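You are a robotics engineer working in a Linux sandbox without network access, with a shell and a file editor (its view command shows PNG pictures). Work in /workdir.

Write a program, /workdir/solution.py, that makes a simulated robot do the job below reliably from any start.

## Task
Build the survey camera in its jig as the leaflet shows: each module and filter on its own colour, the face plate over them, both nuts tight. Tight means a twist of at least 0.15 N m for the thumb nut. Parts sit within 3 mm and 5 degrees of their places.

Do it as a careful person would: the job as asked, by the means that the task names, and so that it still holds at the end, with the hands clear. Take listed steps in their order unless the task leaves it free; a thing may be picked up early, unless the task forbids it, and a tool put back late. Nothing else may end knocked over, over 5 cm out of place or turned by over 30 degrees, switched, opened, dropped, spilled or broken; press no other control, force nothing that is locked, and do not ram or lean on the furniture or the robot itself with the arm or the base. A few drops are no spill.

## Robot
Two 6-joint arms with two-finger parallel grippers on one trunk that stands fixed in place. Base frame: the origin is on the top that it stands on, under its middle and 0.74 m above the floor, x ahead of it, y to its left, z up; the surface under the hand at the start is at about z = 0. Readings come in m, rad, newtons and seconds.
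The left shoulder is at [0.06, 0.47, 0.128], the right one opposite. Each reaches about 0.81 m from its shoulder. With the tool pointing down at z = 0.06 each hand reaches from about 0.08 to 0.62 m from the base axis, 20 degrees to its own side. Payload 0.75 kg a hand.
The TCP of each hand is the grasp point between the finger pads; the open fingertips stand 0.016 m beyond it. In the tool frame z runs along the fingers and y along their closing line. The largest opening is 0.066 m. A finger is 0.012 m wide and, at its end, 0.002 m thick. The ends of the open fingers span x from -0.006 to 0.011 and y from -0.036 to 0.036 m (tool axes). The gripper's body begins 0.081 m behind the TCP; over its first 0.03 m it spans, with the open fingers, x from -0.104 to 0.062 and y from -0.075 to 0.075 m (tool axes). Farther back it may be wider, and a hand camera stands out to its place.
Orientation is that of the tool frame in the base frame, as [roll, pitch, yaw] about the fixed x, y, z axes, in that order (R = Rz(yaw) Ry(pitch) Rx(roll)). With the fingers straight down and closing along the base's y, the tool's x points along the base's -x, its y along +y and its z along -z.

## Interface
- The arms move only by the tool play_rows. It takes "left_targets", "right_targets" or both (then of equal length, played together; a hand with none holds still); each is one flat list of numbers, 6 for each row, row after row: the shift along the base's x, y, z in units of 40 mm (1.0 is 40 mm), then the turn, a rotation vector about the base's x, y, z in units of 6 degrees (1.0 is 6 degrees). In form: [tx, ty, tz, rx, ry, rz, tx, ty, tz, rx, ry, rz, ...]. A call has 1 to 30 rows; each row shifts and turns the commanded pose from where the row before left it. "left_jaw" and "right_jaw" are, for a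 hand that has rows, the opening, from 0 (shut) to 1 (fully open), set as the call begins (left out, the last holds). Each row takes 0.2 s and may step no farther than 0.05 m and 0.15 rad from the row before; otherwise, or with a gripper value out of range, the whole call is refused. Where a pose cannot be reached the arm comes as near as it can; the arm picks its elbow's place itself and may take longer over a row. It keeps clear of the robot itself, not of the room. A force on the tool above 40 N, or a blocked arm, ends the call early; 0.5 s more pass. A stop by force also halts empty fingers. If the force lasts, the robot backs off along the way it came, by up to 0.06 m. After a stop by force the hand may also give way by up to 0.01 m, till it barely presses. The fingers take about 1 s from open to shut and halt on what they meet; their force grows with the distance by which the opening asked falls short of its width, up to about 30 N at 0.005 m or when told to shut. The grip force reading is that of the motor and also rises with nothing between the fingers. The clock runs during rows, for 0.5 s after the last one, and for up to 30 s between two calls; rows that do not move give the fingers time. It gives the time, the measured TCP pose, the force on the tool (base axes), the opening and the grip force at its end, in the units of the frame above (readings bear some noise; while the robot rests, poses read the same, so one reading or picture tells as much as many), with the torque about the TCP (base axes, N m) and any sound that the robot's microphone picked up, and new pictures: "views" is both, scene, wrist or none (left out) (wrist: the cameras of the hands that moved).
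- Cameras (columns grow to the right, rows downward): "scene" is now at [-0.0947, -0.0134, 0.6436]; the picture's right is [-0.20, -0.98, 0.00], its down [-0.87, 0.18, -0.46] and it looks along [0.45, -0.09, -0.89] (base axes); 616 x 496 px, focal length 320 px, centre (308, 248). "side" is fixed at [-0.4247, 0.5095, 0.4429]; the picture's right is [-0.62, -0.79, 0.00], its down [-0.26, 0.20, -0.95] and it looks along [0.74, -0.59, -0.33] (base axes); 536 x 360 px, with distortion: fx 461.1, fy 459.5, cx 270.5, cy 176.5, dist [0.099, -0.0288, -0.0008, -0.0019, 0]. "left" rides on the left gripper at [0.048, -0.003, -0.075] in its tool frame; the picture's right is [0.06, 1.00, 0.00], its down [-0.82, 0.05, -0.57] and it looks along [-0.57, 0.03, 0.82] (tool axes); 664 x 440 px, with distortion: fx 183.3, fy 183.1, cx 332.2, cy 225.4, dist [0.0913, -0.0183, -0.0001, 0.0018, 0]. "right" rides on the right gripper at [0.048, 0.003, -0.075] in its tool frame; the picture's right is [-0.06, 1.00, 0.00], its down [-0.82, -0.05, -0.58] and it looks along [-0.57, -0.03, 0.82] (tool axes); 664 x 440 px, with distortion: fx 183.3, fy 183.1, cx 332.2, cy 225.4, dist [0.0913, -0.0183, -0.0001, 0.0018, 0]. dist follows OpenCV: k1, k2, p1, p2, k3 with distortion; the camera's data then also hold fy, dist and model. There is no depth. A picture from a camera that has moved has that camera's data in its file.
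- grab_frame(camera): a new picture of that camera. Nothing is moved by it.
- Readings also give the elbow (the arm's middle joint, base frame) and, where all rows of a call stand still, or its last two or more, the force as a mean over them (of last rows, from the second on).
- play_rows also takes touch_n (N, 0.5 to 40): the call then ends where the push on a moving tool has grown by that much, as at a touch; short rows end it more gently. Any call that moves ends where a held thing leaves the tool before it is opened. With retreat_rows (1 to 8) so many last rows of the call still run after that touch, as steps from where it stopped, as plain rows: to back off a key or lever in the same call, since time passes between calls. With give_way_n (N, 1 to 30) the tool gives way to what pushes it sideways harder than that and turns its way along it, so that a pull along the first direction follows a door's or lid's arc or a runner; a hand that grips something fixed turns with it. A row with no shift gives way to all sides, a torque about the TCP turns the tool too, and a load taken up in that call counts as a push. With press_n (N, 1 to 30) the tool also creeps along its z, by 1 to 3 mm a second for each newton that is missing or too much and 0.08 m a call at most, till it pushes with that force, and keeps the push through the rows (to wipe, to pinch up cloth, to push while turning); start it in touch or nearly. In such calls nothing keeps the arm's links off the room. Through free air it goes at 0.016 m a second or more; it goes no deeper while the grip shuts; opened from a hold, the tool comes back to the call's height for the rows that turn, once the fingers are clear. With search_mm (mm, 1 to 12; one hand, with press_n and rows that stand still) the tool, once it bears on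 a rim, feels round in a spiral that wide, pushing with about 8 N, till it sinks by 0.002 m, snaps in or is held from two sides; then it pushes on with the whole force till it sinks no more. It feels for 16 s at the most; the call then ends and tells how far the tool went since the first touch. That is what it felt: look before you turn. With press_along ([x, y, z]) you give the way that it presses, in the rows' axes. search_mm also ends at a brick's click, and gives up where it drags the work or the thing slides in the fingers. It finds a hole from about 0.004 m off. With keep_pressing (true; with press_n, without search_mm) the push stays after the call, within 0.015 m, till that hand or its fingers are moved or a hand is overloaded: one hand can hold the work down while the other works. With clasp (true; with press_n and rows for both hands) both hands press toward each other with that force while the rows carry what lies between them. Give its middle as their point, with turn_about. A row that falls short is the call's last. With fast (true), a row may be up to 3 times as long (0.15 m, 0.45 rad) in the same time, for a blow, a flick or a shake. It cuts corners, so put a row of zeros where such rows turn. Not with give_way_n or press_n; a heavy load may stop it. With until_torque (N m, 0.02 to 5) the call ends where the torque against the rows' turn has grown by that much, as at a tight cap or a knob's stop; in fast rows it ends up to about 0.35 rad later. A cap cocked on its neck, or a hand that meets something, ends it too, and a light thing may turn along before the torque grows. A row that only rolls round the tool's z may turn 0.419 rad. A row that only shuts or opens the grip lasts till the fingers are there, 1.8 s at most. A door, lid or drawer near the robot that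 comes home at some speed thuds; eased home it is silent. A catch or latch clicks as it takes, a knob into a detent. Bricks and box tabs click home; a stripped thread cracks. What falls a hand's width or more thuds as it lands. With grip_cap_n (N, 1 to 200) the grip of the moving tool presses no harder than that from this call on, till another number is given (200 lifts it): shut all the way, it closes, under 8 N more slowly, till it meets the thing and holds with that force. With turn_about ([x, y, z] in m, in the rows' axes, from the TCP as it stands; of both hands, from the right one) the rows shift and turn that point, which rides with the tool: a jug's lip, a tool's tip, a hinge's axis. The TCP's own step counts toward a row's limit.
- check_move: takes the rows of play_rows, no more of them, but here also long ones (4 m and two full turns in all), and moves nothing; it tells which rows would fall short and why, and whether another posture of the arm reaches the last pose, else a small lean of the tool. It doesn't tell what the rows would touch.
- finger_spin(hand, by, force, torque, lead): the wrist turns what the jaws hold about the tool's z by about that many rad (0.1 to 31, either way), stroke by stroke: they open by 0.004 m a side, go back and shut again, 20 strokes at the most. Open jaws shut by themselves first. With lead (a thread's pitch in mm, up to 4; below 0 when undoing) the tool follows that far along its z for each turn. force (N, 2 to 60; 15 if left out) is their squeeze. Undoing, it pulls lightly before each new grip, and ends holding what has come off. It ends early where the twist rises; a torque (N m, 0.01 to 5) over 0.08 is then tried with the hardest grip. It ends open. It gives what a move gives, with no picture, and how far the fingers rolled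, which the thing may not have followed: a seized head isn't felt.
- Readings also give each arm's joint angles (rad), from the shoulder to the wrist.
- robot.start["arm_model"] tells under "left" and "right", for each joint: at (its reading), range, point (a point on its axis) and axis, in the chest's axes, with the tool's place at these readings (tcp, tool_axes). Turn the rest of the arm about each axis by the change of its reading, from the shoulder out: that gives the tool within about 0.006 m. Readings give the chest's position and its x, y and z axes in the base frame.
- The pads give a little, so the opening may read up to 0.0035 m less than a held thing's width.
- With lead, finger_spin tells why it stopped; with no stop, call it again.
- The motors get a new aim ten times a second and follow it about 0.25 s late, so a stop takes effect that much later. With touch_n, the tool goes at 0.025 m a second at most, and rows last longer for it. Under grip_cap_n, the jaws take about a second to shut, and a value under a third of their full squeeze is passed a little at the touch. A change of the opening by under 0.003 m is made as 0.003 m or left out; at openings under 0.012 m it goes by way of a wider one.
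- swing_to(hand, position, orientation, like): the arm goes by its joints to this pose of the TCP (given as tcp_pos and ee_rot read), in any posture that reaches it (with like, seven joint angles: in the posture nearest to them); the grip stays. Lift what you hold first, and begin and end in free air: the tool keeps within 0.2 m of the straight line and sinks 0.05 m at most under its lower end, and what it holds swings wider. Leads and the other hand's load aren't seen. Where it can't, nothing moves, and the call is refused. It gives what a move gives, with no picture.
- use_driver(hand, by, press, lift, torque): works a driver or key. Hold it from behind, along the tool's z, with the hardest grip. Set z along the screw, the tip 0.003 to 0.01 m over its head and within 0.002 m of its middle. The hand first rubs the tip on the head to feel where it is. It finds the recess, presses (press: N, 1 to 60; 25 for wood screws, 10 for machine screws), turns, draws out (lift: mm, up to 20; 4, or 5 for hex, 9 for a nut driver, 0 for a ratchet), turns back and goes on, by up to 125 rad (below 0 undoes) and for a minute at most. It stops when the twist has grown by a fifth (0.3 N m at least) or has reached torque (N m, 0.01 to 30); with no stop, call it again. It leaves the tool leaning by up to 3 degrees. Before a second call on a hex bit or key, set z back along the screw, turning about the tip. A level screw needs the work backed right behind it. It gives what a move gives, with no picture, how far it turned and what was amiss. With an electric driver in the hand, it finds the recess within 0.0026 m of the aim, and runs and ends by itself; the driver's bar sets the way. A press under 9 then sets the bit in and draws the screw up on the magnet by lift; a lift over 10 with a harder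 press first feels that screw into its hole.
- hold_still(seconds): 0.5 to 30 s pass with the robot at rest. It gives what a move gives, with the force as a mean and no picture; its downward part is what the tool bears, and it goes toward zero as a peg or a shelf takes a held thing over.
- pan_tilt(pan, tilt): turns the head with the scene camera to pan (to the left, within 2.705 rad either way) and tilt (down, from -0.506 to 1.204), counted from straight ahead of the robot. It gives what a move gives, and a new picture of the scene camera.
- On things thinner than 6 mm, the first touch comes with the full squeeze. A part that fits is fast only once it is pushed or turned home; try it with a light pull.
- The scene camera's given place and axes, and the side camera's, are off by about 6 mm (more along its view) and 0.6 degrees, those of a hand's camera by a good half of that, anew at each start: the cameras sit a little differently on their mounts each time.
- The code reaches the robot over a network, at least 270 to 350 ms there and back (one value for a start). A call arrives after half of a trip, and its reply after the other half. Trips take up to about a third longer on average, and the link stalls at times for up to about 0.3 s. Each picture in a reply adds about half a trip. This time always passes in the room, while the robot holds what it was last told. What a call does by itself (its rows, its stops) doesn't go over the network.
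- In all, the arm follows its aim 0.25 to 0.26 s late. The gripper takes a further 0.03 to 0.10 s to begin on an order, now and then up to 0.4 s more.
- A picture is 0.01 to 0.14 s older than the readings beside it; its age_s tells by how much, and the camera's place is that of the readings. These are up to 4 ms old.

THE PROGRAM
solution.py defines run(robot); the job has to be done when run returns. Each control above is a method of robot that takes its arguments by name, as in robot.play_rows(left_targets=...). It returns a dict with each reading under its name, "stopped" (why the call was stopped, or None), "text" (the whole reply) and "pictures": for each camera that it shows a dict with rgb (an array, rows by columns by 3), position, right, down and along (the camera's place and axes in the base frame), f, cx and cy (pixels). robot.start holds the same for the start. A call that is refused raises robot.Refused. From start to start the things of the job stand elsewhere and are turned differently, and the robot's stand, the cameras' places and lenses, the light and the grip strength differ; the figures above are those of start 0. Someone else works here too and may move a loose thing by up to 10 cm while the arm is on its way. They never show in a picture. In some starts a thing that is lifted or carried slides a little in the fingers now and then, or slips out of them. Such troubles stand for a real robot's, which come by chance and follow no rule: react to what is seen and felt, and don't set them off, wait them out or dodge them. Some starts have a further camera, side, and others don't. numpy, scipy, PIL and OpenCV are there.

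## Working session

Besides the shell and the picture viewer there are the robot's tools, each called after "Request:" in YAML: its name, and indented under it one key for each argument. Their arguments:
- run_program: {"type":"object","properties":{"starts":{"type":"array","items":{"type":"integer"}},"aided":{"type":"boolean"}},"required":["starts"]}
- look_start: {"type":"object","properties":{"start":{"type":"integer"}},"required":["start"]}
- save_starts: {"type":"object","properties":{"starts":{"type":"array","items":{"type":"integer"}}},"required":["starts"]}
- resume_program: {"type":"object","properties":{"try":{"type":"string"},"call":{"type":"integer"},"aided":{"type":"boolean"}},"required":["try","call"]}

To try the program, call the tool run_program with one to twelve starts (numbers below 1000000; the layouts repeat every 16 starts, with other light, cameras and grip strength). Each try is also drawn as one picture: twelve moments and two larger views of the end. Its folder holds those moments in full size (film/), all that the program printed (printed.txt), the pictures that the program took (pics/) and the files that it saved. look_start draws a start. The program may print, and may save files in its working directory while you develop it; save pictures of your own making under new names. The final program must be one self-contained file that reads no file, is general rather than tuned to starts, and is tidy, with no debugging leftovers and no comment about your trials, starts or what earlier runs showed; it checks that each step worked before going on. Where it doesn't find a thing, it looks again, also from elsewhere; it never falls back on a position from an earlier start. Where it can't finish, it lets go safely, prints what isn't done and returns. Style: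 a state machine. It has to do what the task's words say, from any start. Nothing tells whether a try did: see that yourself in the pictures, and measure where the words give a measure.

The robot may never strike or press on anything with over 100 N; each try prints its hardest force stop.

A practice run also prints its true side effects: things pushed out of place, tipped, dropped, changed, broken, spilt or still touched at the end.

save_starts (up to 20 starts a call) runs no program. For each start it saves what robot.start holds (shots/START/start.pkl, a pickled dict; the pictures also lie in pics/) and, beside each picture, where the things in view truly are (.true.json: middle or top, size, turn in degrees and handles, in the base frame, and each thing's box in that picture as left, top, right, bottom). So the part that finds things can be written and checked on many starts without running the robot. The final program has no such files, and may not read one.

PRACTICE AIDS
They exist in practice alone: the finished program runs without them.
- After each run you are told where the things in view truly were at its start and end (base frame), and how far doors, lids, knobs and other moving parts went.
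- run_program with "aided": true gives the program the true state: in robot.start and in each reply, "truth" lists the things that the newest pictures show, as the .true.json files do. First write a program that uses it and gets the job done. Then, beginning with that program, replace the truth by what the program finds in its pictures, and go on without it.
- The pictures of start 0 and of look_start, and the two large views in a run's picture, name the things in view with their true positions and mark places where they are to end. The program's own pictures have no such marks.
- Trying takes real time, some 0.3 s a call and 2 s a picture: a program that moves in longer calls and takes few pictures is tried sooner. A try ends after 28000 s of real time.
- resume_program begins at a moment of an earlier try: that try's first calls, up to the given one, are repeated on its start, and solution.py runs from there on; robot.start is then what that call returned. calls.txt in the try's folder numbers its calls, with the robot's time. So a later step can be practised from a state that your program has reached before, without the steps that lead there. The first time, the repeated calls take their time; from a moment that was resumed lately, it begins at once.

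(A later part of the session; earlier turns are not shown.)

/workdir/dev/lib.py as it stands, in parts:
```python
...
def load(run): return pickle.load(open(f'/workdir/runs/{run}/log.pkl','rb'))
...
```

```bash
cd /workdir && cat dev/lib.py dev/logwrap.py dev/common.py dev/e7.py
```

```text
import glob, pickle, sys, os
for f in sorted(glob.glob('/workdir/src/[a-z]_*.py')): exec(compile(open(f).read(), f, 'exec'))
np.set_printoptions(precision=4, suppress=True, linewidth=200)
from mont import mont
def load(run): return pickle.load(open(f'/workdir/runs/{run}/log.pkl','rb'))
def overlay(view, items, others=(), half=None, size=500, centre=None):
    px=[];ok=[]
    for shape,pose in items:
        e=visible_edges(view,shape,pose,others)
        if len(e.points)==0: continue
        s,f=find_edges(view,e,pose,1.5); p=view.pixel(pose@e.points); px.append(p); ok.append(f&(np.linalg.norm(s-p,axis=1)<.7))
    px=np.vstack(px) if px else np.array([[330,200.]]);ok=np.concatenate(ok) if ok else [False]
    c=(px.min(0)+px.max(0))/2 if centre is None else np.array(centre); half=half or (px.max(0)-px.min(0)).max()/2+10; s=size/(2*half)
    M=np.array([[s,0,size/2-s*c[0]],[0,s,size/2-s*c[1]]])
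    im=cv2.warpAffine((255*(view.rgb[:,:,::-1]/255)**.75).astype(np.uint8),M,(size,size),flags=cv2.INTER_CUBIC)
    for p,o in zip(px,ok): cv2.circle(im,tuple(np.round(M@[*p,1]).astype(int).tolist()),1,(0,255,255) if o else (0,0,255),-1)
    return im

import pickle
np.set_printoptions(precision=3, suppress=True, linewidth=200)
LOG = []
def say(*a): print(*a, file=open('say.txt', 'a'))
def save(): pickle.dump(LOG, open('log.pkl', 'wb'))
def truth(r, name): return [t for t in r['truth'] if t['name'] == name]
def run(robot):
    try: go(robot)
    finally: save()
def tp(x,y,z,yaw=0,tilt=0): return Pose((x,y,z), turn(Z*yaw*DEG)@turn(-Y*tilt*DEG)@DOWN)
def r1(x, k=1000): return np.round(np.asarray(x)*k, 1)
def setup(robot):
    H = np.array(truth(robot.start, 'camera housing')[0]['centre']); H = Pose.flat(H[0], H[1])
    A = {h: Arm(robot, h) for h in ('left', 'right')}
    for h, s in (('left', 1), ('right', -1)):
        A[h].anchor()
        A[h].follow([A[h].chain.reach(tp(.3, .47*s, .22))])
    return H, A
HS = housing_shape(('blue', 'green', 'red', 'purple'))
def calib(a, H):
    s = 1 if a.side == 'left' else -1; pics = []
    for yaw in (-150, -80, 0, 50):
        d = turn(Z*yaw*s*DEG)@X
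        q = a.chain.reach(tp(H.p[0]+d[0]*.025, H.p[1]+d[1]*.025+s*.01, .11, yaw*s))
        a.follow([q]); v = a.look(); pics.append(v.rgb)
        p, sc = slide_search(v, HS, H, .03 if not a.sightings else .012)
        f = fit(v, HS, p, [.02]*3+[.1]*3, reaches=(5, 4, 3, 2, 1.5, 1.5))
        say('cal', yaw, round(sc,2), round(f.share,2), f.count, r1(H.twist_to(f.pose)), r1(a.q-q), r1(a.friction.state.T).tolist())
        a.sight_housing(v, f, H); LOG.append(('cal', a.side, a.q.copy(), a.reply, f.pose.p, f.pose.R))
    say(a.sight_fingers(pics)); a.calibrate(); say(r1(a.chain.errors))
def fingers(a): return (finger_shape(a.width), a.tool)
def brief(r, h='left'): return (r['time'], r['stopped'], float(r1(r[h+'_grip_width'])), r[h+'_grip_force'], r[h+'_wrist_force'], r[h+'_torque'])
def tr(r, name):
    t = truth(r, name)
    return [(r1(x['centre']).tolist(), x.get('yaw'), x.get('tilt')) for x in t]
def pick(a, shape, P, yaw, tipz, x=3.6*MM, jaw=.05):
    R = turn(Z*yaw)@DOWN
    def at(P, z): return Pose(np.r_[P.p[:2], z]-R@np.array([x, 0, 16*MM]), R)
    up = a.tool; up.p[2] = max(up.p[2], .115); a.line(up)
    a.follow([a.chain.reach(at(P, .1))], jaw=jaw); a.line(at(P, .05)); v = a.look()
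    p, sc = slide_search(v, shape, P, .012); f = fit(v, shape, p, [.01, .01, .002, .01, .01, .1], [fingers(a)])
    say('pick fit', round(sc, 2), round(f.share, 2), f.count, r1(P.twist_to(f.pose))); LOG.append(('pre', a.tool.p, a.tool.R, a.mount.p, a.mount.R, a.reply))
    P = Pose.flat(*f.pose.p[:2], 0, f.pose.yaw)
    a.line(at(P, tipz+.004)); a.line(at(P, tipz)); a.settle(at(P, tipz), .8*MM); say('  at', r1(at(P, tipz).twist_to(a.tool)))
    a.play([a.aim]*2, jaw=0); say('  closed', brief(a.reply, a.side), r1(at(P, tipz).twist_to(a.tool)))
    held = a.tool.inv@P
    a.line(at(P, .09)); v = a.look(); LOG.append(('held', a.tool.p, a.tool.R, a.mount.p, a.mount.R, a.reply))
    p, sc = slide_search(v, shape, a.tool@held, .016, [fingers(a)], stride=MM, axes=(a.tool.R[:,0], a.tool.R[:,2]))
    f = fit(v, shape, p, [.004]*3+[.1, .1, .05], [fingers(a)], reaches=(5,4,3,2,1.5,1.5))
    say('  held', brief(a.reply, a.side), round(f.share, 2), f.count, r1((a.tool@held).twist_to(f.pose)), 'sig', r1(np.sqrt(np.diag(np.linalg.inv(f.information+np.eye(6)*1e-3)))))
    return a.tool.inv@f.pose
KIND = {'module': (module_shape, .0292, .008, 90), 'filter': (filter_shape, .022, .004, 0), 'plate': (lambda c: plate_shape(), .014, .006, 0), 'nut': (lambda c: nut_shape(), .0235, .003, 0)}
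SLOT = dict(zip(('blue', 'green', 'red', 'purple'), CORNERS))
def snap(tag, a): LOG.append((tag, a.side, a.tool.p, a.tool.R, a.mount.p, a.mount.R, a.reply))
def travel(a, T, jaw=None):
    up = a.tool
    if up.p[2] < .1: up.p[2] = .105; a.line(up)
    T = Pose(np.r_[T.p[:2], .105], T.R); q1 = a.chain.reach(T); assert q1 is not None, T.p
    q0 = a.q; p0 = a.tool.p; n = int(max(np.linalg.norm(T.p-p0)/.03, abs(q1[5]-q0[5])/.12, 1))+1; path = []
    for s in np.arange(1, n+1)/n:
        q = q0+(q1-q0)*s; path.append(Chain.solve(a.chain.actual, Pose(p0+(T.p-p0)*s, a.chain.actual(q)[0].R), q))
    a.follow(path, jaw)
def pick2(a, kind, colour, P, yaw, tilt=0):
    mk, w, low, _ = KIND[kind]; shape = mk(colour)
    R = turn(Z*yaw)@turn(-Y*tilt*DEG)@DOWN; x = .5*MM if kind == 'nut' else 3.6*MM
    low += .005*abs(np.sin(tilt*DEG))
    def at(P, z): return Pose(P.p+Z*z-R@np.array([x, 0, 16*MM]), R)
    travel(a, at(P, .1), w+.018); a.line(at(P, .05)); v = a.look(); snap('pre', a)
    p, sc = slide_search(v, shape, P, .012, [fingers(a)]); f = fit(v, shape, p, [.01, .01, .002, .01, .01, .1], [fingers(a)])
    say('pick', kind, colour, round(sc, 2), round(f.share, 2), f.count, r1(P.twist_to(f.pose)))
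    P = Pose.flat(*f.pose.p, f.pose.yaw)
    a.line(at(P, low+.004)); a.line(at(P, low)); a.settle(at(P, low), .8*MM, tries=3); say('  at', r1(at(P, low).twist_to(a.tool)))
    a.play([a.aim]*2, jaw=0); say('  closed', brief(a.reply, a.side))
    held = a.tool.inv@P
    a.line(at(P, .085)); say('  lifted', brief(a.reply, a.side)); assert a.width > w-.004
    return shape, inhand(a, shape, held, [])
def inhand(a, shape, held, others):
    v = a.look(); snap('held', a); others = others+[fingers(a)]
    p, sc = slide_search(v, shape, a.tool@held, .014, others, stride=MM, axes=(a.tool.R[:,0], a.tool.R[:,2]))
    f = fit(v, shape, p, [.003]*3+[.05, .05, .05], others, reaches=(5,4,3,2,1.5,1.5))
    say('  held', round(sc, 2), round(f.share, 2), f.count, r1((a.tool@held).twist_to(f.pose)), 'sig', r1(np.sqrt(np.diag(np.linalg.inv(f.information+np.eye(6)*1e-3)))))
    return a.tool.inv@f.pose
def rel(a, held, H): P = a.tool@held; return r1(P.p-H.p), r1(P.R[:2,2])
def goalpose(G, held, yaw, period):
    # the part's yaw that brings the tool's yaw nearest to the one asked
    off = wrap(yaw-((G@held.inv).yaw-np.pi))
    return Pose(G.p, turn(Z*(off if period == 0 else np.round(off/period)*period))@G.R)
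def look_housing(a, H, built, extra):
    v = a.look(); snap('hover', a)
    shape = list(HS)
    f = fit(v, shape, H, [.002]*3+[.004]*2+[.01], built+extra+[fingers(a)]); say('  housing', round(f.share, 2), f.count, r1(H.twist_to(f.pose)))
    return f.pose if f.count > 60 else H
def go(robot):
    H, A = setup(robot)
    for h in A: calib(A[h], H); travel(A[h], tp(.3, .47 if h == 'left' else -.47, .1)); A[h].line(A[h].tool.moved(Z*.1))
    pickle.dump({h: (A[h].chain.errors, A[h].friction.state, A[h].given_mount.p, A[h].given_mount.R) for h in A}, open('cal.pkl', 'wb'))
    built = []; mods = {}; last = [None]
    def arm(h):
        if last[0] and last[0] != h:
            b = A[last[0]]; travel(b, tp(.3, .47 if b.side == 'left' else -.47, .1)); b.line(b.tool.moved(Z*.1))
        last[0] = h; return A[h]
    T0 = {t['name']+(str(k) if 'nut' in t['name'] else ''): t for k, t in enumerate(robot.start['truth'])}
    def start(name): t = T0[name]; return Pose.flat(*t['centre'][:2], 0, t['yaw']*DEG)
    for colour in ('green', 'purple', 'red', 'blue'):
        a = arm('left'); name = colour+' camera module'; P = start(name); yaw = wrap(P.yaw, 90*DEG)
        if colour == 'blue': yaw -= 90*DEG
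        shape, held = pick2(a, 'module', colour, P, yaw); i, j = SLOT[colour]
        G = goalpose(Pose.flat(i*PITCH, j*PITCH, FLOOR), held, -90*DEG if j < 0 else 0, 90*DEG)
        def over(Hc, z): return (Hc@G).moved(Z*z)@held.inv
        travel(a, over(H, .05)); a.line(over(H, .022)); Hc = look_housing(a, H, built, [(shape, a.tool@held)]); held = inhand(a, shape, held, built+[(HS, Hc)])
        a.line(over(Hc, .016)); a.settle(over(Hc, .016), .6*MM, held.p, 3); say('  hover', rel(a, held, Hc))
        z = max(0, RIM+.0015-(over(Hc, 0)@TIP)[2]); a.line(over(Hc, z), pace=.15); a.look(); say('  down', z, rel(a, held, Hc), tr(a.reply, name))
        a.play([a.aim]*2, jaw=.038); a.line(a.tool.moved(Z*.045)); v = a.look(); snap('after', a)
        f = fit(v, shape, Hc@G, [.002]*3+[.05]*3, built+[(HS, Hc), fingers(a)]); say('  after', round(f.share, 2), f.count, r1((Hc@G).twist_to(f.pose)), tr(a.reply, name), tr(a.reply, 'camera housing'))
        built.append((shape, f.pose)); mods[colour] = (shape, Hc.inv@f.pose)
    for colour, h, pyaw, tilt, gyaw in (('red', 'left', -50, 0, -50), ('blue', 'right', 55, 10, 65), ('green', 'right', 40, 0, 40), ('purple', 'right', 50, 0, 90)):
        a = arm(h); name = colour+' lens filter'
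        shape, held = pick2(a, 'filter', colour, start(name), pyaw*DEG, tilt)
        M = H@mods[colour][1]; G = goalpose(Pose.flat(*M.p[:2], M.p[2]+BODY), held, gyaw*DEG, 0)
        def over(z): return G.moved(Z*z)@held.inv
        travel(a, over(.05)); a.line(over(.038)); Hc = look_housing(a, H, built, [(shape, a.tool@held)]); rest = [b for b in built if b[0] is not mods[colour][0]]
        f = fit(a.view, mods[colour][0], Hc@mods[colour][1], [.001]*3+[.01, .01, .03], rest+[(HS, Hc), fingers(a), (shape, a.tool@held)]); say('  module', round(f.share, 2), f.count, r1(M.twist_to(f.pose)))
        held = inhand(a, shape, held, built+[(HS, Hc)]); G.p = f.pose@(Z*BODY)
        a.line(over(.016)); a.settle(over(.016), .5*MM, held.p, 4); a.look(); snap('low', a); say('  hover', rel(a, held, G), tr(a.reply, name), tr(a.reply, colour+' camera module'))
        a.line(over(-.002), pace=.15); a.look(); snap('down', a); say('  down', rel(a, held, G), tr(a.reply, name), brief(a.reply, h))
        a.play([a.aim]*2, jaw=.032); a.line(a.tool.moved(Z*.04)); v = a.look(); snap('after', a)
        f = fit(v, shape, G, [.002]*3+[.05]*3, built+[(HS, Hc), fingers(a)]); say('  after', round(f.share, 2), f.count, r1(G.twist_to(f.pose)), tr(a.reply, name), tr(a.reply, 'camera housing'))
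        built.append((shape, Pose(G.p)))
    a = arm('right'); name = 'face plate'; P = start(name)
    shape, held = pick2(a, 'plate', None, P, wrap(P.yaw, 180*DEG))
    G = goalpose(Pose.flat(0, 0, POST_TOP, 90*DEG), held, 90*DEG, 180*DEG)
    def over(Hc, z): return (Hc@G).moved(Z*z)@held.inv
    travel(a, over(H, .05)); a.line(over(H, .03)); held = inhand(a, shape, held, built+[(HS, H)]); Hc = Pose(Hc.p, Hc.R)
    a.line(over(Hc, .021)); a.settle(over(Hc, .021), .5*MM, held.p, 4); a.look(); snap('low', a); say('  hover', rel(a, held, Hc), tr(a.reply, name))
    a.line(over(Hc, -.002), pace=.15); a.look(); snap('down', a); say('  down', rel(a, held, Hc), tr(a.reply, name), brief(a.reply, a.side))
    a.play([a.aim]*2, jaw=.024); a.line(a.tool.moved(Z*.04)); v = a.look(); snap('after', a)
    f = fit(v, shape, Hc@G, [.002]*3+[.05]*3, built+[(HS, Hc), fingers(a)]); say('  after', round(f.share, 2), f.count, r1((Hc@G).twist_to(f.pose)), tr(a.reply, name), tr(a.reply, 'camera housing'))
    built.append((shape, f.pose)); plate = (shape, f.pose)
    for name, side in zip([k for k in T0 if 'nut' in k], (-1, 1)):
        a = arm('left'); shape, held = pick2(a, 'nut', None, start(name), -60*DEG)
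        G = goalpose(Pose.flat(H.p[0], H.p[1]+side*STUD, STUD_TOP), held, -70*DEG, 0)
        def over(z): return G.moved(Z*z)@held.inv
        travel(a, over(.05)); a.line(over(.025)); held = inhand(a, shape, held, built+[(HS, H)])
        f = fit(a.view, *plate, [.002]*3+[.004, .004, .01], built[:-1]+[(HS, H), fingers(a), (shape, a.tool@held)]); say('  plate', round(f.share, 2), f.count, r1(plate[1].twist_to(f.pose)))
        G.p[:2] = min((f.pose@(X*s*STUD) for s in (-1, 1)), key=lambda p: np.linalg.norm(p-G.p))[:2]
        a.line(over(.004)); a.settle(over(.004), .5*MM, held.p, 4); a.look(); snap('low', a); say('  hover', rel(a, held, G), tr(a.reply, 'thumb nut'))
        a.line(over(-.006), pace=.15); a.look(); snap('down', a); say('  down', rel(a, held, G), tr(a.reply, 'thumb nut'), brief(a.reply))
        for k in range(5):
            a.read(robot.finger_spin(hand='left', by=6.28, lead=1.5, torque=.3)); say('  spin', rel(a, held, G), brief(a.reply), [x for x in a.reply['text'].split('\n') if not x.startswith(('left_', 'right_', 'chest', 'head', 'time'))])
            r = robot.grab_frame(camera='left'); say('     ', tr(r, 'thumb nut'))
            if a.reply['stopped']: break
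        a.aim = a.q.copy(); a.line(a.tool.moved(Z*.04), jaw=.036); a.anchor(); a.look(); snap('after', a)
        say('  after', tr(a.reply, 'thumb nut'), tr(a.reply, 'camera housing'))
```

```bash
cd /workdir && cat dev/e7lib.py dev/e8.py dev/e9.py dev/fr.py dev/plot.py; ls runs/012_start20 runs/013_start20 runs/015_start20; cat runs/012_start20/say.txt | cut -c1-330 | tail -90
```

```text
KIND = {'module': (module_shape, .0292, .008, 90), 'filter': (filter_shape, .022, .004, 0), 'plate': (lambda c: plate_shape(), .014, .006, 0), 'nut': (lambda c: nut_shape(), .0235, .003, 0)}
SLOT = dict(zip(('blue', 'green', 'red', 'purple'), CORNERS))
def snap(tag, a): LOG.append((tag, a.side, a.tool.p, a.tool.R, a.mount.p, a.mount.R, a.reply))
def travel(a, T, jaw=None):
    up = a.tool
    if up.p[2] < .1: up.p[2] = .105; a.line(up)
    T = Pose(np.r_[T.p[:2], .105], T.R); q1 = a.chain.reach(T); assert q1 is not None, T.p
    q0 = a.q; p0 = a.tool.p; n = int(max(np.linalg.norm(T.p-p0)/.03, abs(q1[5]-q0[5])/.12, 1))+1; path = []
    for s in np.arange(1, n+1)/n:
        q = q0+(q1-q0)*s; path.append(Chain.solve(a.chain.actual, Pose(p0+(T.p-p0)*s, a.chain.actual(q)[0].R), q))
    a.follow(path, jaw)
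def pick2(a, kind, colour, P, yaw, tilt=0):
    mk, w, low, _ = KIND[kind]; shape = mk(colour)
    R = turn(Z*yaw)@turn(-Y*tilt*DEG)@DOWN; x = .5*MM if kind == 'nut' else 3.6*MM
    low += .005*abs(np.sin(tilt*DEG))
    def at(P, z): return Pose(P.p+Z*z-R@np.array([x, 0, 16*MM]), R)
    travel(a, at(P, .1), w+.018); a.line(at(P, .05)); v = a.look(); snap('pre', a)
    p, sc = slide_search(v, shape, P, .012, [fingers(a)]); f = fit(v, shape, p, [.01, .01, .002, .01, .01, .1], [fingers(a)])
    say('pick', kind, colour, round(sc, 2), round(f.share, 2), f.count, r1(P.twist_to(f.pose)))
    P = Pose.flat(*f.pose.p, f.pose.yaw)
    a.line(at(P, low+.004)); a.line(at(P, low)); a.settle(at(P, low), .8*MM, tries=3); say('  at', r1(at(P, low).twist_to(a.tool)))
    a.play([a.aim]*2, jaw=0); say('  closed', brief(a.reply, a.side))
    held = a.tool.inv@P
    a.line(at(P, .085)); say('  lifted', brief(a.reply, a.side)); assert a.width > w-.004
    return shape, inhand(a, shape, held, [])
def inhand(a, shape, held, others):
    v = a.look(); snap('held', a); others = others+[fingers(a)]
    p, sc = slide_search(v, shape, a.tool@held, .014, others, stride=MM, axes=(a.tool.R[:,0], a.tool.R[:,2]))
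    f = fit(v, shape, p, [.003]*3+[.05, .05, .05], others, reaches=(5,4,3,2,1.5,1.5))
    say('  held', round(sc, 2), round(f.share, 2), f.count, r1((a.tool@held).twist_to(f.pose)), 'sig', r1(np.sqrt(np.diag(np.linalg.inv(f.information+np.eye(6)*1e-3)))))
    return a.tool.inv@f.pose
def rel(a, held, H): P = a.tool@held; return r1(P.p-H.p), r1(P.R[:2,2])
def goalpose(G, held, yaw, period):
    # the part's yaw that brings the tool's yaw nearest to the one asked
    off = wrap(yaw-((G@held.inv).yaw-np.pi))
    return Pose(G.p, turn(Z*(off if period == 0 else np.round(off/period)*period))@G.R)
def look_housing(a, H, built, extra):
    v = a.look(); snap('hover', a)
    shape = list(HS)
    f = fit(v, shape, H, [.002]*3+[.004]*2+[.01], built+extra+[fingers(a)]); say('  housing', round(f.share, 2), f.count, r1(H.twist_to(f.pose)))
    return f.pose if f.count > 60 else H
CAL={'left': [[-0.005554038851969429, -0.0018265632469682245, 0.0036500945598801184, 0.03961026923456642, 0.023627635363623452, 0.008590678259725905, 0.0, -0.00564036109855864, 0.0009142703301204181, -0.00018922148486244294, -0.0006390920856210073, 1.0812646942583982e-07, 0.008918361223950379, 0.0033196001064306974, -0.00012569804227683575, -0.000729178006893804, 0.001652831133255225, 0.00034753865184217257, 0.0007834166471883102, -0.0018606226169292786, 0.00387390156107926, 0.0008869902280600486, -0.006627802599170818, -0.004510179196286225], [[-0.005555374817863931, 0.001925058624379626], [-0.008027305218947088, 0.014616108185517234], [-0.0075777600973150816, 0.0026072721381952086], [0.0002173268626134851, 0.0015712209539361505], [0.0013784493274810552, 0.001707798051538871], [-0.003686870736237235, 0.0019710889983066897]], [0.04792161319172056, -0.003452382866010739, -0.07350084568261872], [[0.058701009967681815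, -0.8173601459419736, -0.5731287667309068], [0.9982737130520747, 0.046943733778629766, 0.03529702095285138], [-0.0019455739510493748, -0.5742113528002015, 0.8187047923747387]]], 'right': [[-0.009902129580194872, 0.0009290212581353276, -0.009224920763290002, 0.05868766460829266, 0.002249320291586762, 0.028664327286835548, 0.0, -0.0025833544764657626, -0.001463695061773189, -0.00033409482761978396, -0.000383466168992273, -1.0464438817071536e-07, 0.001345067763462899, -0.005793906924468156, -0.0011673365710333213, 0.0006686439830624518, 0.0017014104244906885, -0.0006192008535288264, -0.009369689624570611, -0.00168451133963159, 0.004897172655469159, 0.007754868453387401, 0.0009757981664704667, -0.0013927527431762071], [[-0.0002235143065730615, 0.0020564385888300362], [-0.001134326092243513, 0.019609538438456132], [-0.012092304627352954, 0.004850811902587402], [0.000305218667224568, 0.0014065402540637587], [0.004991754585504473, 0.0019819408679897332], [0.0007941195963350582, 0.002003267466094548]], [0.04980566554079954, 0.002875015707033781, -0.07420196396062953], [[-0.05887421911608705, -0.8173825824505189, -0.5730789999903958], [0.998264598713016, -0.0489376732743535, -0.03275507732907084], [-0.0012717231663209028, -0.574012907556105, 0.8188452629643621]]]}
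def revive(robot, h):
    a = Arm(robot, h); a.chain.errors = np.array(CAL[h][0]); a.friction.state = np.array(CAL[h][1]); a.given_mount = Pose(CAL[h][2], CAL[h][3])
    a.aim = a.q+a.friction.lag(0); a.anchor(); return a
def nut(r): return [t for t in tr(r, 'thumb nut') if t[0][0] > 200], tr(r, 'camera housing')
def roll(a, by, rate=.3, **o):
    n = int(np.ceil(abs(by)/rate)); return a.play([a.aim+np.eye(6)[5]*by*(k+1)/n for k in range(n)], **o)
def go(robot):
    a = revive(robot, 'left'); shape = nut_shape(); S = np.array([.288, -.048, .055])
    say(a.q, a.chain.limits)
    held = inhand(a, shape, Pose((.0005, 0, .019), DOWN.T), []); say(held.p, nut(a.reply))
    held = Pose(held.p, DOWN.T)
    def over(z, dx=0, dy=0): R = turn(Z*wrap(a.tool.yaw-np.pi))@DOWN; return Pose(S+(dx, dy, z)-R@held.p, R)
    roll(a, 2.8-a.aim[5]); say('rolled', a.q, brief(a.reply))
    for dx, dy in ((0, 0), (.0015, 0), (0, .0025)):
        a.line(over(.008, dx, dy)); a.line(over(.005, dx, dy)); a.settle(over(.005, dx, dy), .4*MM, held.p, 5); a.look(); say('hover', dx, dy, rel(a, held, Pose(S)), nut(a.reply))
        fs = (a.friction.state.copy(), a.friction.spread.copy())
        a.line(over(-.008, dx, dy), pace=.15); a.friction.state, a.friction.spread = fs; a.look(); say('down', rel(a, held, Pose(S)), nut(a.reply), brief(a.reply))
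        for k in range(4):
            roll(a, -1.4, views='wrist'); say('  turn', rel(a, held, Pose(S)), nut(a.reply), brief(a.reply), r1(a.aim-a.q))
        fs = (a.friction.state.copy(), a.friction.spread.copy())
        a.line(over(.004, dx, dy), pace=.15); a.friction.state, a.friction.spread = fs; a.look(); say('pull', rel(a, held, Pose(S)), nut(a.reply), brief(a.reply))
        a.line(over(-.001, dx, dy), pace=.15); a.friction.state, a.friction.spread = fs
        for k in range(2):
            roll(a, 2.8, views='wrist'); say('  undo', rel(a, held, Pose(S)), nut(a.reply), brief(a.reply), r1(a.aim-a.q))
        a.line(over(.008, dx, dy), pace=.15); a.friction.state, a.friction.spread = fs; a.look(); say('up', rel(a, held, Pose(S)), nut(a.reply), brief(a.reply))
def go(robot):
    H, A = setup(robot); a = A['left']; rng = np.random.default_rng(1)
    def play(aims):
        a.play(aims); LOG.append((np.array(aims), a.reply['time'], a.q.copy(), np.array(a.reply['left_joint angles'])[JOINTS], a.reply['left_wrist_force'], a.reply['left_torque']))
    for p in ((.28, .42, .13), (.28, .1, .13), (.28, -.04, .11)):
        a.follow([a.chain.reach(tp(*p, -60))]); LOG.append(None); c = a.aim.copy(); play([c])
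        for k in range(14):
            goal = c+rng.uniform(-1, 1, 6)*np.array([8, 35, 16, 8, 10, 10])*1e-3
            n = (1, 1, 4, 8)[k % 4]; play([a.aim+(goal-a.aim)*(i+1)/n for i in range(n)])
            for i in range((2, 4, 1, 3)[k % 4]): play([goal]*(1 if i < 2 else 8))
from lib import *
from plot import panel
def segs(run):
    L=load(run); S=[]
    for l in L:
        if l is None: S.append([])
        else: S[-1].append(l)
    out=[]
    for s in S:
        T=[s[0][1]]; A=[s[0][0][-1]]
        for l in s[1:]:
            n=len(l[0]); t0=l[1]-.5-.2*n
            T+=[t0]+[t0+.2*(i+1) for i in range(n)]; A+=[A[-1]]+list(l[0])
        T.append(s[-1][1]); A.append(A[-1])
        out.append((np.array(T),np.array(A),np.array([l[1] for l in s]),np.array([l[2] for l in s]),np.array([l[3] for l in s])))
    return out
if __name__=='__main__':
    T,A,t,q,raw=segs('014_start20')[int(sys.argv[1])]
    cv2.imwrite('/workdir/view/a.png',np.vstack([panel([(T,(A[:,j]-A[0,j])*1000,(200,0,0),0),(t,(q[:,j]-A[0,j])*1000,(0,0,255),1)],title=str(j)) for j in range(6)]))
import cv2, numpy as np
def panel(series, w=1300, h=200, title='', ylim=None):
    im=np.full((h,w,3),255,np.uint8); xs=np.concatenate([s[0] for s in series]); ys=np.concatenate([s[1] for s in series])
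    x0,x1=xs.min(),xs.max(); y0,y1=ylim or (ys.min(),ys.max())
    def P(x,y): return (int(10+(x-x0)/(x1-x0)*(w-20)), int(h-8-(y-y0)/(y1-y0+1e-12)*(h-16)))
    for x,y,c,dots in series:
        p=[P(a,b) for a,b in zip(x,y)]
        if dots:
            for q in p: cv2.circle(im,q,2,c,-1)
        else: cv2.polylines(im,[np.array(p)],False,c,1,cv2.LINE_AA)
    cv2.putText(im,f'{title} [{y0:.1f},{y1:.1f}]',(4,14),0,.45,(0,0,0)); cv2.line(im,(0,h-1),(w,h-1),(0,0,0)); return im
runs/012_start20:
cal.pkl
calls.txt
film
film.png
log.pkl
pics
printed.txt
say.txt
solution.py

runs/013_start20:
calls.txt
film
film.png
log.pkl
pics
printed.txt
say.txt
solution.py

runs/015_start20:
calls.txt
film
film.png
log.pkl
pics
printed.txt
solution.py
  lifted (226.8, None, 28.6, 32.7, [0.4, 5.0, -3.6], [-0.28, 0.02, -0.05])
  held 0.64 0.88 121 [ 0.7 -0.6 -1.5  5.8  5.4 -6.4] sig [0.1 0.1 0.1 2.9 3.  3.4]
  housing 0.91 243 [ 0.4 -0.4  0.1  1.8 -0.3  3.8]
  held 0.8 0.83 94 [-0.1 -0.3 -0.  -9.7  3.5  3.7] sig [0.1 0.2 0.1 5.1 2.7 4.2]
  hover (array([24.8, 25.3, 31.2]), array([ 3.4, -5. ]))
  down 0.004040457410546074 (array([24.8, 25.8, 20.1]), array([-2.9, -2.3])) [([313.0, 46.0, 40.0], 91.0, 1)]
  after 0.72 79 [ 0.4  1.5  0.1 14.2 -2.4  4.1] [([313.0, 46.0, 36.0], 90.0, 0)] [([288.0, 20.0, 32.0], -90.0, 0)]
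pick filter red 0.97 1.0 60 [ 0.4 -1.3 -0.9  2.2  0.8  0. ]
  at [ 0.3 -0.7 -0.2 -1.2  0.2 -3.4]
  closed (273.1, None, 27.5, 33.0, [7.5, -8.4, 0.2], [0.16, 0.18, 0.0])
  lifted (275.7, None, 27.5, 32.5, [-6.6, 7.7, -5.0], [-0.28, -0.16, -0.02])
  held 0.99 1.0 41 [ 0.1 -0.2 -0.2 -0.4  4.7  0. ] sig [    0.1     0.1     0.2   330.2   175.1 31620.3]
  housing 0.97 146 [ 0.3  0.3 -0.1  0.9  0.2  7.1]
  module 0.89 54 [ -1.1  -0.3   1.3 -35.7   8.9  -0. ]
  held 0.98 0.82 27 [ -0.3   0.4   2.  -94.1 -78.7  -0.5] sig [    0.1     0.1     0.5  1592.   1307.1 31555.3]
  hover (array([-0.6, -1. , 15.5]), array([-0.1,  5. ])) [([263.0, 43.0, 67.0], -166.0, 7)] [([263.0, 45.0, 36.0], 90.0, 0)]
  down (array([ 0.3, -1. ,  1.8]), array([-1.5, -1.5])) [([263.0, 44.0, 53.0], -165.0, 2)] (300.5, None, 27.5, 32.9, [-0.7, 1.4, 3.3], [0.08, -0.09, -0.01])
  after 1.0 6 [ 0.3 -0.2 -0.2  2.8 -4.8  0. ] [([263.0, 44.0, 52.0], -165.0, 0)] [([288.0, 20.0, 32.0], -90.0, 0)]
pick filter blue 0.85 0.94 58 [-0.   0.3  0.9  3.3 -0.7 -0.1]
  at [ 0.9  1.2  1.9  4.2 -3.3 -1.1]
  closed (334.2, None, 20.7, 32.9, [3.4, 5.2, 0.6], [-0.22, 0.17, -0.03])
  lifted (336.6, None, 20.7, 33.4, [0.6, 1.0, -2.6], [0.19, -0.05, 0.01])
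  held 0.83 1.0 39 [ 0.7  0.8 -0.5 10.3 -9.7  0.1] sig [    0.1     0.1     0.2    27.2   199.5 31621.7]
  housing 0.92 262 [-0.1  0.2 -0.1 -1.2 -0.5  6.2]
  module 0.96 50 [-0.4 -0.4  0.5  8.2  0.3  5. ]
  held 0.9 1.0 31 [  0.1   0.    0.2  18.1 -15.7  -0. ] sig [    0.1     0.1     0.2   492.    608.7 31612.3]
  hover (array([-0.2,  0.4, 16.3]), array([-0.2, -0.8])) [([313.0, 47.0, 68.0], 44.0, 2)] [([313.0, 46.0, 36.0], 90.0, 0)]
  down (array([0.3, 1.1, 1.2]), array([-1. ,  1.3])) [([314.0, 47.0, 53.0], 44.0, 2)] (359.6, None, 20.7, 33.1, [-0.7, -2.5, 0.5], [0.16, -0.06, 0.05])
  after 1.0 13 [ 0.1  0.   0.7  5.6 -1.8 -0. ] [([313.0, 46.0, 52.0], 46.0, 0)] [([288.0, 20.0, 32.0], -90.0, 0)]
pick filter green 0.94 0.98 58 [ 1.5  0.3  1.6 -5.7  1.5 -0.1]
  at [ 1.3  0.1  1.3  1.4 -1.4 -0. ]
  closed (382.7, None, 20.7, 32.9, [1.3, 1.3, 0.8], [-0.24, 0.21, 0.01])
  lifted (385.2, None, 20.7, 33.0, [-1.4, -1.2, -2.9], [0.17, -0.24, 0.01])
  held 0.92 1.0 36 [ 0.9 -0.2 -1.3 -4.9 15.2 -0. ] sig [    0.      0.      0.9   453.9   239.2 31618.5]
  housing 0.89 271 [ 0.4  0.3  0.  -0.7  0.8  6.3]
  module 1.0 33 [ 0.3  0.  -0.2  5.2  1.7  4.7]
  held 0.93 1.0 24 [ -0.   -0.1  -0.1 -30.7  -1.6   0.1] sig [    0.1     0.1     0.7    63.5  1031.7 31605.8]
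  hover (array([ 0. , -0.2, 14.4]), array([1.8, 1.5])) [([313.0, -5.0, 67.0], 167.0, 2)] [([313.0, -5.0, 36.0], -179.0, 0)]
  down (array([ 0.6, -0.4,  0. ]), array([0.7, 0.2])) [([313.0, -5.0, 53.0], 167.0, 2)] (408.7, None, 20.7, 32.9, [-3.0, -5.6, -2.9], [0.29, -0.04, 0.0])
  after 1.0 12 [  0.5  -0.9   1.5 -19.3 -40.7  -0.1] [([313.0, -5.0, 52.0], 167.0, 0)] [([288.0, 20.0, 32.0], -90.0, 0)]
pick filter purple 0.91 0.98 58 [ 1.2 -0.4  1.4  1.1 -3.7  0. ]
  at [ 0.5  0.4  0.4 -1.1  1.8  4.3]
  closed (425.4, None, 20.7, 32.7, [4.7, 6.7, -0.2], [-0.18, 0.16, -0.03])
  lifted (428.2, None, 20.7, 33.2, [1.0, 0.4, -0.1], [-0.06, 0.03, -0.03])
  held 0.92 0.94 31 [  0.1  -0.   -1.8 -11.8  29.    0.6] sig [    0.1     0.1     1.6  1105.1  1445.2 31570.4]
  housing 0.95 134 [ 0.2 -0.   0.   0.4  1.3  6.2]
  module 0.95 36 [ 0.6 -0.3 -1.2  9.5  0.8  6.1]
  held 0.98 0.9 19 [  0.2  -0.4   1.4   3.3 -34.1   0.1] sig [    0.1     0.1     1.8   228.3    70.  31622.2]
  hover (array([ 1. ,  0.8, 16.2]), array([-4. , -4.8])) [([264.0, -3.0, 67.0], 129.0, 2)] [([263.0, -5.0, 36.0], -179.0, 0)]
  down (array([1. , 2.7, 6.7]), array([ -7.8, -16.4])) [([264.0, -2.0, 59.0], 134.0, 17)] (451.7, None, 20.7, 32.7, [-2.2, -5.8, -0.1], [0.33, 0.01, -0.03])
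  after 0.9 9 [ 0.4  0.8 -1.  22.2 32.4 -0.5] [([264.0, -5.0, 52.0], 129.0, 0)] [([288.0, 20.0, 32.0], -90.0, 0)]
pick plate None 0.81 0.98 326 [  2.6  -0.7   0.4  -1.   -5.  -11.1]
  at [-0.4 -0.4  0.9 -1.5  2.   0. ]
  closed (470.2, None, 15.0, 32.8, [3.6, 3.2, -0.4], [-0.19, -0.06, -0.02])
  lifted (472.7, None, 15.0, 33.0, [-4.5, -1.7, -2.4], [0.21, -0.14, -0.03])
  held 0.72 0.96 217 [ 0.3 -0.6  0.2  1.6 -5.   2.3] sig [0.  0.  0.  1.7 0.8 0.9]
  held 0.9 0.92 198 [-0.  -0.  -0.  -0.6  0.1  1.5] sig [0.  0.  0.  0.8 1.5 1. ]
  hover (array([-0.2,  0.1, 64.6]), array([ 2.7, -1.1])) [([288.0, 21.0, 78.0], 90.0, 0)]
  down (array([-0. ,  0.7, 45.1]), array([ 0.6, -4.6])) [([288.0, 21.0, 59.0], 90.0, 0)] (494.6, None, 15.0, 32.8, [-0.9, -1.0, -1.4], [-0.05, -0.04, -0.02])
  after 0.87 205 [ 0.1  0.9  0.3  3.7 -3.3 -1.2] [([288.0, 21.0, 59.0], 90.0, 0)] [([288.0, 20.0, 32.0], -90.0, 0)]
pick nut None 0.87 0.71 41 [ 1.6  0.5  1.3  6.1 -0.3  3.2]
  at [-0.6  0.1 -0.6 -2.4  2.2  1.1]
  closed (520.2, None, 22.8, 33.0, [2.2, -2.4, 1.2], [-0.09, -0.02, 0.0])
  lifted (522.9, None, 22.8, 32.7, [1.8, -2.2, 2.0], [0.22, 0.27, 0.01])
  held 0.88 0.93 40 [ 0.  -0.  -1.  10.4  9.5  0. ] sig [    0.1     0.1     0.1   151.6   186.4 31621.7]
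  held 0.97 1.0 40 [ 0.1  0.2  0.1  8.7 -5.4 -0.1] sig [    0.1     0.1     0.1   108.2   633.6 31616. ]
  plate 0.91 179 [-0.5  0.2  0.2 -4.   1.   2.4]
  hover (array([-1.1,  1.3,  0.3]), array([3.1, 0. ])) [([288.0, -47.0, 65.0], 51.0, 6), ([158.0, 188.0, 11.0], 167.0, 0)]
  down (array([-0.4,  0.1,  0.5]), array([-0.7,  4.7])) [([289.0, -48.0, 66.0], 51.0, 0), ([158.0, 188.0, 11.0], 167.0, 0)] (544.5, None, 22.8, 33.4, [-4.4, 12.7, -2.4], [-0.03, 0.03, 0.02])
  spin (array([-0.7, -6. , 10.6]), array([-24.4,  60.1])) (572.8, 'the grip shut on nothing', 0.0, 26.2, [-0.4, 2.0, -0.9], [-0.05, -0.07, 0.03]) ['fingers rolled: 2.618', 'strokes: 2', 'stopped: the grip shut on nothing']
      [([269.0, -154.0, 11.0], 23.0, 64), ([158.0, 188.0, 11.0], 167.0, 0)]
  after [([269.0, -154.0, 11.0], 23.0, 64), ([158.0, 188.0, 11.0], 167.0, 0)] [([288.0, 20.0, 32.0], -90.0, 0)]
pick nut None 0.93 0.84 49 [1.  1.3 0.7 5.9 1.5 0.9]
  at [-0.4  0.3 -0.4  2.  -2.   1.1]
  closed (598.1, None, 22.1, 33.5, [0.4, -0.8, -1.1], [0.15, 0.1, 0.04])
  lifted (600.7, None, 22.1, 32.5, [1.2, -0.1, -1.1], [0.28, 0.1, -0.01])
  held 0.89 0.9 37 [-0.2 -0.4 -0.9  6.9 10.5 -0. ] sig [    0.2     0.1     0.1   375.7   134.1 31620.1]
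  held 0.93 0.95 38 [-0.4  0.6  1.  -3.1  5.9  0.1] sig [    0.2     0.1     0.1   341.6   146.3 31620.5]
  plate 0.72 127 [ 0.5 -1.3  0.7 -4.1  1.8  3.3]
  hover (array([-0. ,  0.4,  4. ]), array([ 0.9, -0.6])) [([269.0, -154.0, 11.0], 23.0, 64), ([288.0, 87.0, 69.0], 157.0, 1)]
  down (array([ 0.5,  0.6, -0.3]), array([-1.7,  2.2])) [([269.0, -154.0, 11.0], 23.0, 64), ([289.0, 88.0, 65.0], 157.0, 0)] (618.4, None, 22.1, 33.2, [-0.9, 0.5, 4.4], [0.24, -0.03, 0.04])
  spin (array([ 2. , -2.6, -2.7]), array([-5.2, 14.7])) (677.1, None, 66.0, 0.0, [1.4, -1.6, 3.6], [0.18, 0.16, 0.08]) ['fingers rolled: 6.283', 'strokes: 4']
      [([269.0, -154.0, 11.0], 23.0, 64), ([288.0, 88.0, 64.0], 159.0, 0)]
  spin (array([ 0.4, -3.2, -5.7]), array([-3.8, 16.8])) (729.4, None, 66.0, 0.0, [2.5, -4.5, 2.4], [0.28, 0.08, -0.05]) ['fingers rolled: 6.283', 'strokes: 4']
      [([269.0, -154.0, 11.0], 23.0, 64), ([287.0, 88.0, 63.0], 158.0, 0)]
  spin (array([ 2.2, -6.5, -8.3]), array([-4.7, 17.4])) (803.2, None, 66.0, 0.0, [-3.1, 4.5, 1.0], [-0.23, -0.17, -0.04]) ['fingers rolled: 6.283', 'strokes: 6']
      [([269.0, -154.0, 11.0], 23.0, 64), ([287.0, 88.0, 62.0], 161.0, 0)]
  spin (array([ 0.7,  0.1, -3.6]), array([-25.8,   5. ])) (841.5, 'the arm has no room for the strokes', 22.8, 12.8, [-0.8, 1.8, -0.3], [-0.07, -0.09, 0.05]) ['fingers rolled: 2.688', 'strokes: 5', 'stopped: the arm has no room for the strokes']
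      [([269.0, -154.0, 11.0], 23.0, 64), ([288.0, 88.0, 62.0], 7.0, 0)]
  after [([269.0, -154.0, 11.0], 23.0, 64), ([288.0, 88.0, 62.0], 7.0, 0)] [([288.0, 20.0, 32.0], -90.0, 0)]
```

View /workdir/start0/pics/000_scene.png

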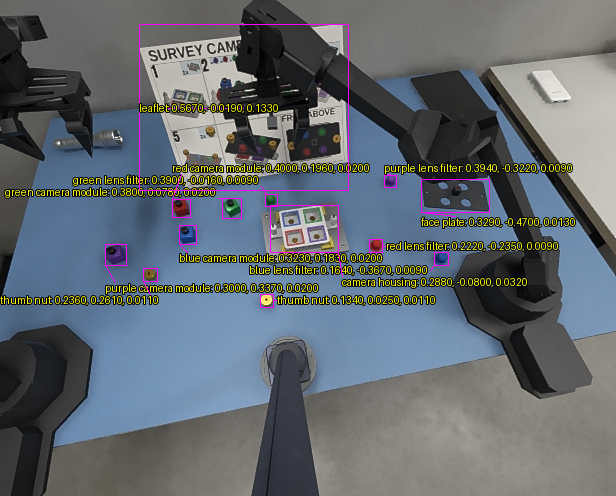

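```bash
cd /workdir && ls -t view | head -40; cat runs/013_start20/say.txt | cut -c1-400; python3 -c "
import json
for t in json.load(open('shots/0/pics/000_scene.true.json')): print(t)
" | cut -c1-330
```

```text
a.png
b.png
m3.png
m2.png
m1.png
m0.png
[ 1.176  0.857  0.69  -0.041  1.574 -0.066] [[-3.054  3.054]
 [-1.815  1.222]
 [ 0.035  3.107]
 [-3.054  3.054]
 [-1.833  2.199]
 [-3.054  3.054]]
  held 0.94 1.0 42 [ 0.2 -0.3 -0.5 23.6  6.2 -0. ] sig [    0.1     0.1     0.1   225.5   762.5 31612.3]
[0.    0.    0.019] ([([290.0, -47.0, 79.0], 51.0, 0)], [([288.0, 20.0, 32.0], -90.0, 0)])
rolled [ 1.174  0.864  0.677 -0.04   1.584  2.794] (535.8, None, 22.8, 33.0, [-6.8, 14.8, -2.6], [-0.23, -0.05, 0.0])
hover 0 0 (array([ 0.5, -1.6,  9.3]), array([-2.7,  6.4])) ([([289.0, -49.0, 75.0], -144.0, 6)], [([288.0, 21.0, 32.0], -90.0, 0)])
down (array([ 0.2, -1.4, -0.5]), array([-5.2, 15.4])) ([([289.0, -48.0, 65.0], -141.0, 8)], [([288.0, 20.0, 32.0], -89.0, 0)]) (553.9, None, 22.4, 32.2, [-4.9, 8.9, 0.6], [-0.21, -0.15, 0.01])
  turn (array([-1.9, -1.8, -0.7]), array([-0.4, 11.9])) ([([288.0, -50.0, 65.0], 139.0, 8)], [([288.0, 20.0, 32.0], -89.0, 0)]) (555.9, None, 22.4, 33.4, [-4.3, 9.6, 3.7], [-0.17, -0.12, 0.02]) [-3.6 -5.6 -4.7 -4.  -1.7 -7.9]
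  turn (array([-0.3, -0.2, -1.5]), array([-1.7,  4.4])) ([([288.0, -49.0, 65.0], 61.0, 0)], [([288.0, 20.0, 32.0], -90.0, 0)]) (557.9, None, 22.4, 33.2, [0.1, -2.6, 8.0], [0.31, 0.12, 0.0]) [ -1.8 -10.7   2.3   0.9 -10.7 -12.3]
  turn (array([-0.2, -0.5, -2. ]), array([-0. ,  6.6])) ([([288.0, -48.0, 64.0], -15.0, 0)], [([288.0, 20.0, 32.0], -90.0, 0)]) (559.8, None, 22.4, 32.5, [-6.5, 14.1, 0.7], [-0.1, -0.03, 0.04]) [-1.5 -9.8 -1.2 -0.8 -6.  -9.8]
  turn (array([ 0.1, -0.6, -2.1]), array([-2.3,  4.8])) ([([288.0, -49.0, 64.0], -95.0, 0)], [([288.0, 20.0, 32.0], -90.0, 0)]) (561.9, None, 22.4, 33.3, [-8.9, 18.8, -0.2], [-0.27, -0.18, 0.05]) [ -1.9 -10.1  -0.7   1.5  -6.1  -9.5]
pull (array([-0.1, -0.5, -2. ]), array([ 4.2, -9.6])) ([([288.0, -48.0, 64.0], -94.0, 0)], [([288.0, 20.0, 32.0], -90.0, 0)]) (565.4, None, 22.1, 32.3, [6.7, -18.8, 4.5], [0.15, 0.26, -0.01])
  undo (array([-0. ,  0.9, -1.6]), array([ 0.8, -2.8])) ([([288.0, -47.0, 65.0], 66.0, 0)], [([288.0, 21.0, 32.0], -90.0, 0)]) (570.2, None, 22.1, 32.8, [0.2, 0.9, 0.3], [0.14, 0.21, -0.04]) [ -0.6 -16.9  -9.6   0.9  -0.1  10.7]
  undo (array([ 0.2, -0.7,  0.6]), array([1. , 2.1])) ([([289.0, -49.0, 67.0], -133.0, 0)], [([288.0, 21.0, 32.0], -90.0, 0)]) (573.4, None, 22.1, 33.0, [-1.5, 7.1, -1.2], [-0.1, -0.04, -0.05]) [ -0.3 -17.   -2.1  -1.6  -1.6   2.4]
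up (array([0.2, 0.1, 7.9]), array([ 0.1, -2.4])) ([([289.0, -48.0, 74.0], -133.0, 0)], [([288.0, 21.0, 32.0], -90.0, 0)]) (576.8, None, 22.1, 33.3, [-3.3, 7.4, -2.3], [-0.16, 0.0, 0.02])
hover 0.0015 0 (array([ 1.4, -0.4,  5.8]), array([ 1.2, -0.4])) ([([290.0, -48.0, 72.0], -132.0, 2)], [([288.0, 21.0, 32.0], -90.0, 0)])
down (array([ 3.4, -1.8,  0.7]), array([-4.7, 10. ])) ([([292.0, -49.0, 67.0], -132.0, 2)], [([288.0, 21.0, 32.0], -90.0, 0)]) (587.4, None, 22.1, 33.1, [-2.3, 6.2, 0.3], [0.03, 0.08, -0.03])
  turn (array([ 2.7, -2.6, -0.4]), array([-6. , 12.7])) ([([291.0, -50.0, 66.0], 148.0, 1)], [([288.0, 21.0, 32.0], -90.0, 0)]) (589.4, None, 22.1, 33.4, [-0.7, 0.8, 2.9], [-0.15, 0.08, 0.03]) [ -1.5 -22.8  11.8  -0.7  -7.  -12.2]
  turn (array([ 2. , -2.5, -0.6]), array([-3.7, 15.4])) ([([291.0, -51.0, 66.0], 68.0, 0)], [([288.0, 21.0, 32.0], -90.0, 0)]) (591.4, None, 22.1, 32.7, [6.7, -17.5, 10.2], [0.36, 0.2, 0.07]) [ -1.8 -20.    5.7  -3.   -2.8 -13.9]
  turn (array([ 1. , -2.7, -0.4]), array([-2.5, 19.6])) ([([289.0, -50.0, 66.0], -12.0, 1)], [([288.0, 21.0, 32.0], -90.0, 0)]) (593.5, None, 22.1, 32.9, [6.0, -16.7, 9.5], [0.21, 0.17, 0.07]) [ -3.  -12.6  -7.7  -5.1   7.3  -7.7]
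  turn (array([ 1.6, -1.7, -0.3]), array([-3.2, 11.5])) ([([290.0, -49.0, 66.0], -93.0, 2)], [([288.0, 21.0, 32.0], -90.0, 0)]) (595.8, None, 22.1, 32.7, [1.5, -5.8, 5.0], [0.25, 0.12, 0.03]) [ -2.5 -16.1  -0.5  -1.8  -2.7   0.7]
pull (array([ 0.6,  0.6, -0.2]), array([ 5.5, -9.1])) ([([289.0, -47.0, 66.0], -93.0, 1)], [([288.0, 20.0, 32.0], -90.0, 0)]) (599.0, None, 22.1, 32.2, [3.6, -12.3, 1.2], [0.26, 0.09, 0.04])
  undo (array([18.5,  6.9,  1.5]), array([-15.9,  -5.3])) ([([287.0, -48.0, 65.0], -121.0, 0)], [([287.0, 20.0, 32.0], -90.0, 0)]) (603.3, 'stopped in row 7 (left hand): the held thing left the tool; the commanded pose is now the measured one', 0.0, 25.5, [0.0, 1.1, 0.9], [-0.11, -0.1, 0.0]) [ -2.2 -25.6  -7.5  -1.8  -0.1  -0.9]
  undo (array([21.4,  8.2, -2.1]), array([-30.5,  -8. ])) ([([287.0, -49.0, 64.0], 145.0, 0)], [([287.0, 20.0, 32.0], -90.0, 0)]) (606.3, None, 0.0, 26.2, [10.9, -16.2, 7.2], [0.25, 0.21, 0.0]) [ -1.2 -20.7 -29.2  11.   20.3   4.7]
up (array([16.4,  6.6,  2. ]), array([-24. , -10.7])) ([([284.0, -50.0, 68.0], 143.0, 5)], [([286.0, 19.0, 37.0], -90.0, 5)]) (610.7, None, 0.0, 26.2, [14.5, -14.0, 4.4], [0.19, 0.28, 0.01])
hover 0 0.0025 (array([2.8, 3.5, 7.8]), array([-6.2,  4.9])) ([([270.0, -51.0, 76.0], 130.0, 17)], [([285.0, 17.0, 46.0], -95.0, 17)])
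down (array([4. , 1.7, 6.4]), array([-13.8,  20.2])) ([([271.0, -52.0, 75.0], 130.0, 15)], [([286.0, 16.0, 45.0], -95.0, 15)]) (628.7, None, 0.0, 25.3, [13.8, 0.6, 10.8], [0.23, 0.03, -0.08])
  turn (array([2.2, 0.3, 7.2]), array([-4.4, 27.5])) ([([270.0, -52.0, 76.0], -148.0, 16)], [([286.0, 16.0, 46.0], -95.0, 16)]) (630.7, None, 0.0, 25.1, [7.7, 14.2, 6.0], [-0.19, 0.03, -0.08]) [32.3  1.4 -6.  30.9 11.6 -5.6]
  turn (array([-2.4, -3.4, 12. ]), array([ 4. , 37.1])) ([([267.0, -51.0, 78.0], -99.0, 25)], [([284.0, 16.0, 48.0], -95.0, 19)]) (632.7, None, 0.0, 25.5, [7.0, 7.2, 11.7], [0.03, 0.21, 0.03]) [ 26.1   0.9  10.5  20.4   1.7 -12.1]
  turn (array([-26. ,  -8.7,  -0.9]), array([33.2, 14.7])) ([], [([291.0, 19.0, 37.0], -93.0, 6)]) (634.8, None, 0.0, 25.9, [-1.9, 4.0, 1.1], [-0.01, 0.02, 0.02]) [ -8.9 -17.9   2.6   1.9  -1.4  -8.5]
  turn (array([-26.7,  -8.8,  -2.6]), array([26.1, 11. ])) ([], [([291.0, 19.0, 37.0], -93.0, 6)]) (636.2, None, 0.0, 25.7, [1.9, -4.6, 2.9], [0.14, 0.09, -0.01]) [ -12.9  -18.5   -1.7    9.4    2.8 -930.1]
pull (array([-27.1,  -8. ,  10.3]), array([33.3,  7.9])) ([], [([291.0, 19.0, 37.0], -93.0, 6)]) (642.2, None, 0.0, 25.7, [2.1, -5.7, 4.3], [0.32, 0.04, 0.04])
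  undo (array([-26.9,  -6.8,  -3.3]), array([33.7,  5.6])) ([], [([291.0, 19.0, 37.0], -93.0, 6)]) (650.3, None, 0.0, 26.0, [-1.9, 3.8, -0.2], [0.18, 0.15, -0.02]) [  -8.6  -21.9  -21.     2.    16.4 -906.6]
  undo (array([-26.1,  -8.4,   4.6]), array([29.1, 10.3])) ([], [([291.0, 19.0, 37.0], -93.0, 6)]) (652.5, None, 0.0, 26.0, [-7.8, 19.7, -2.9], [-0.32, -0.19, -0.02]) [ -9.9 -21.5   4.5   5.3  -2.7 333.3]
up (array([-13.4,  -3. ,  10. ]), array([15. ,  3.3])) ([], [([291.0, 19.0, 37.0], -93.0, 6)]) (657.9, None, 0.0, 25.6, [-2.8, 7.5, -0.3], [0.14, 0.01, -0.03])
time_s
things
```

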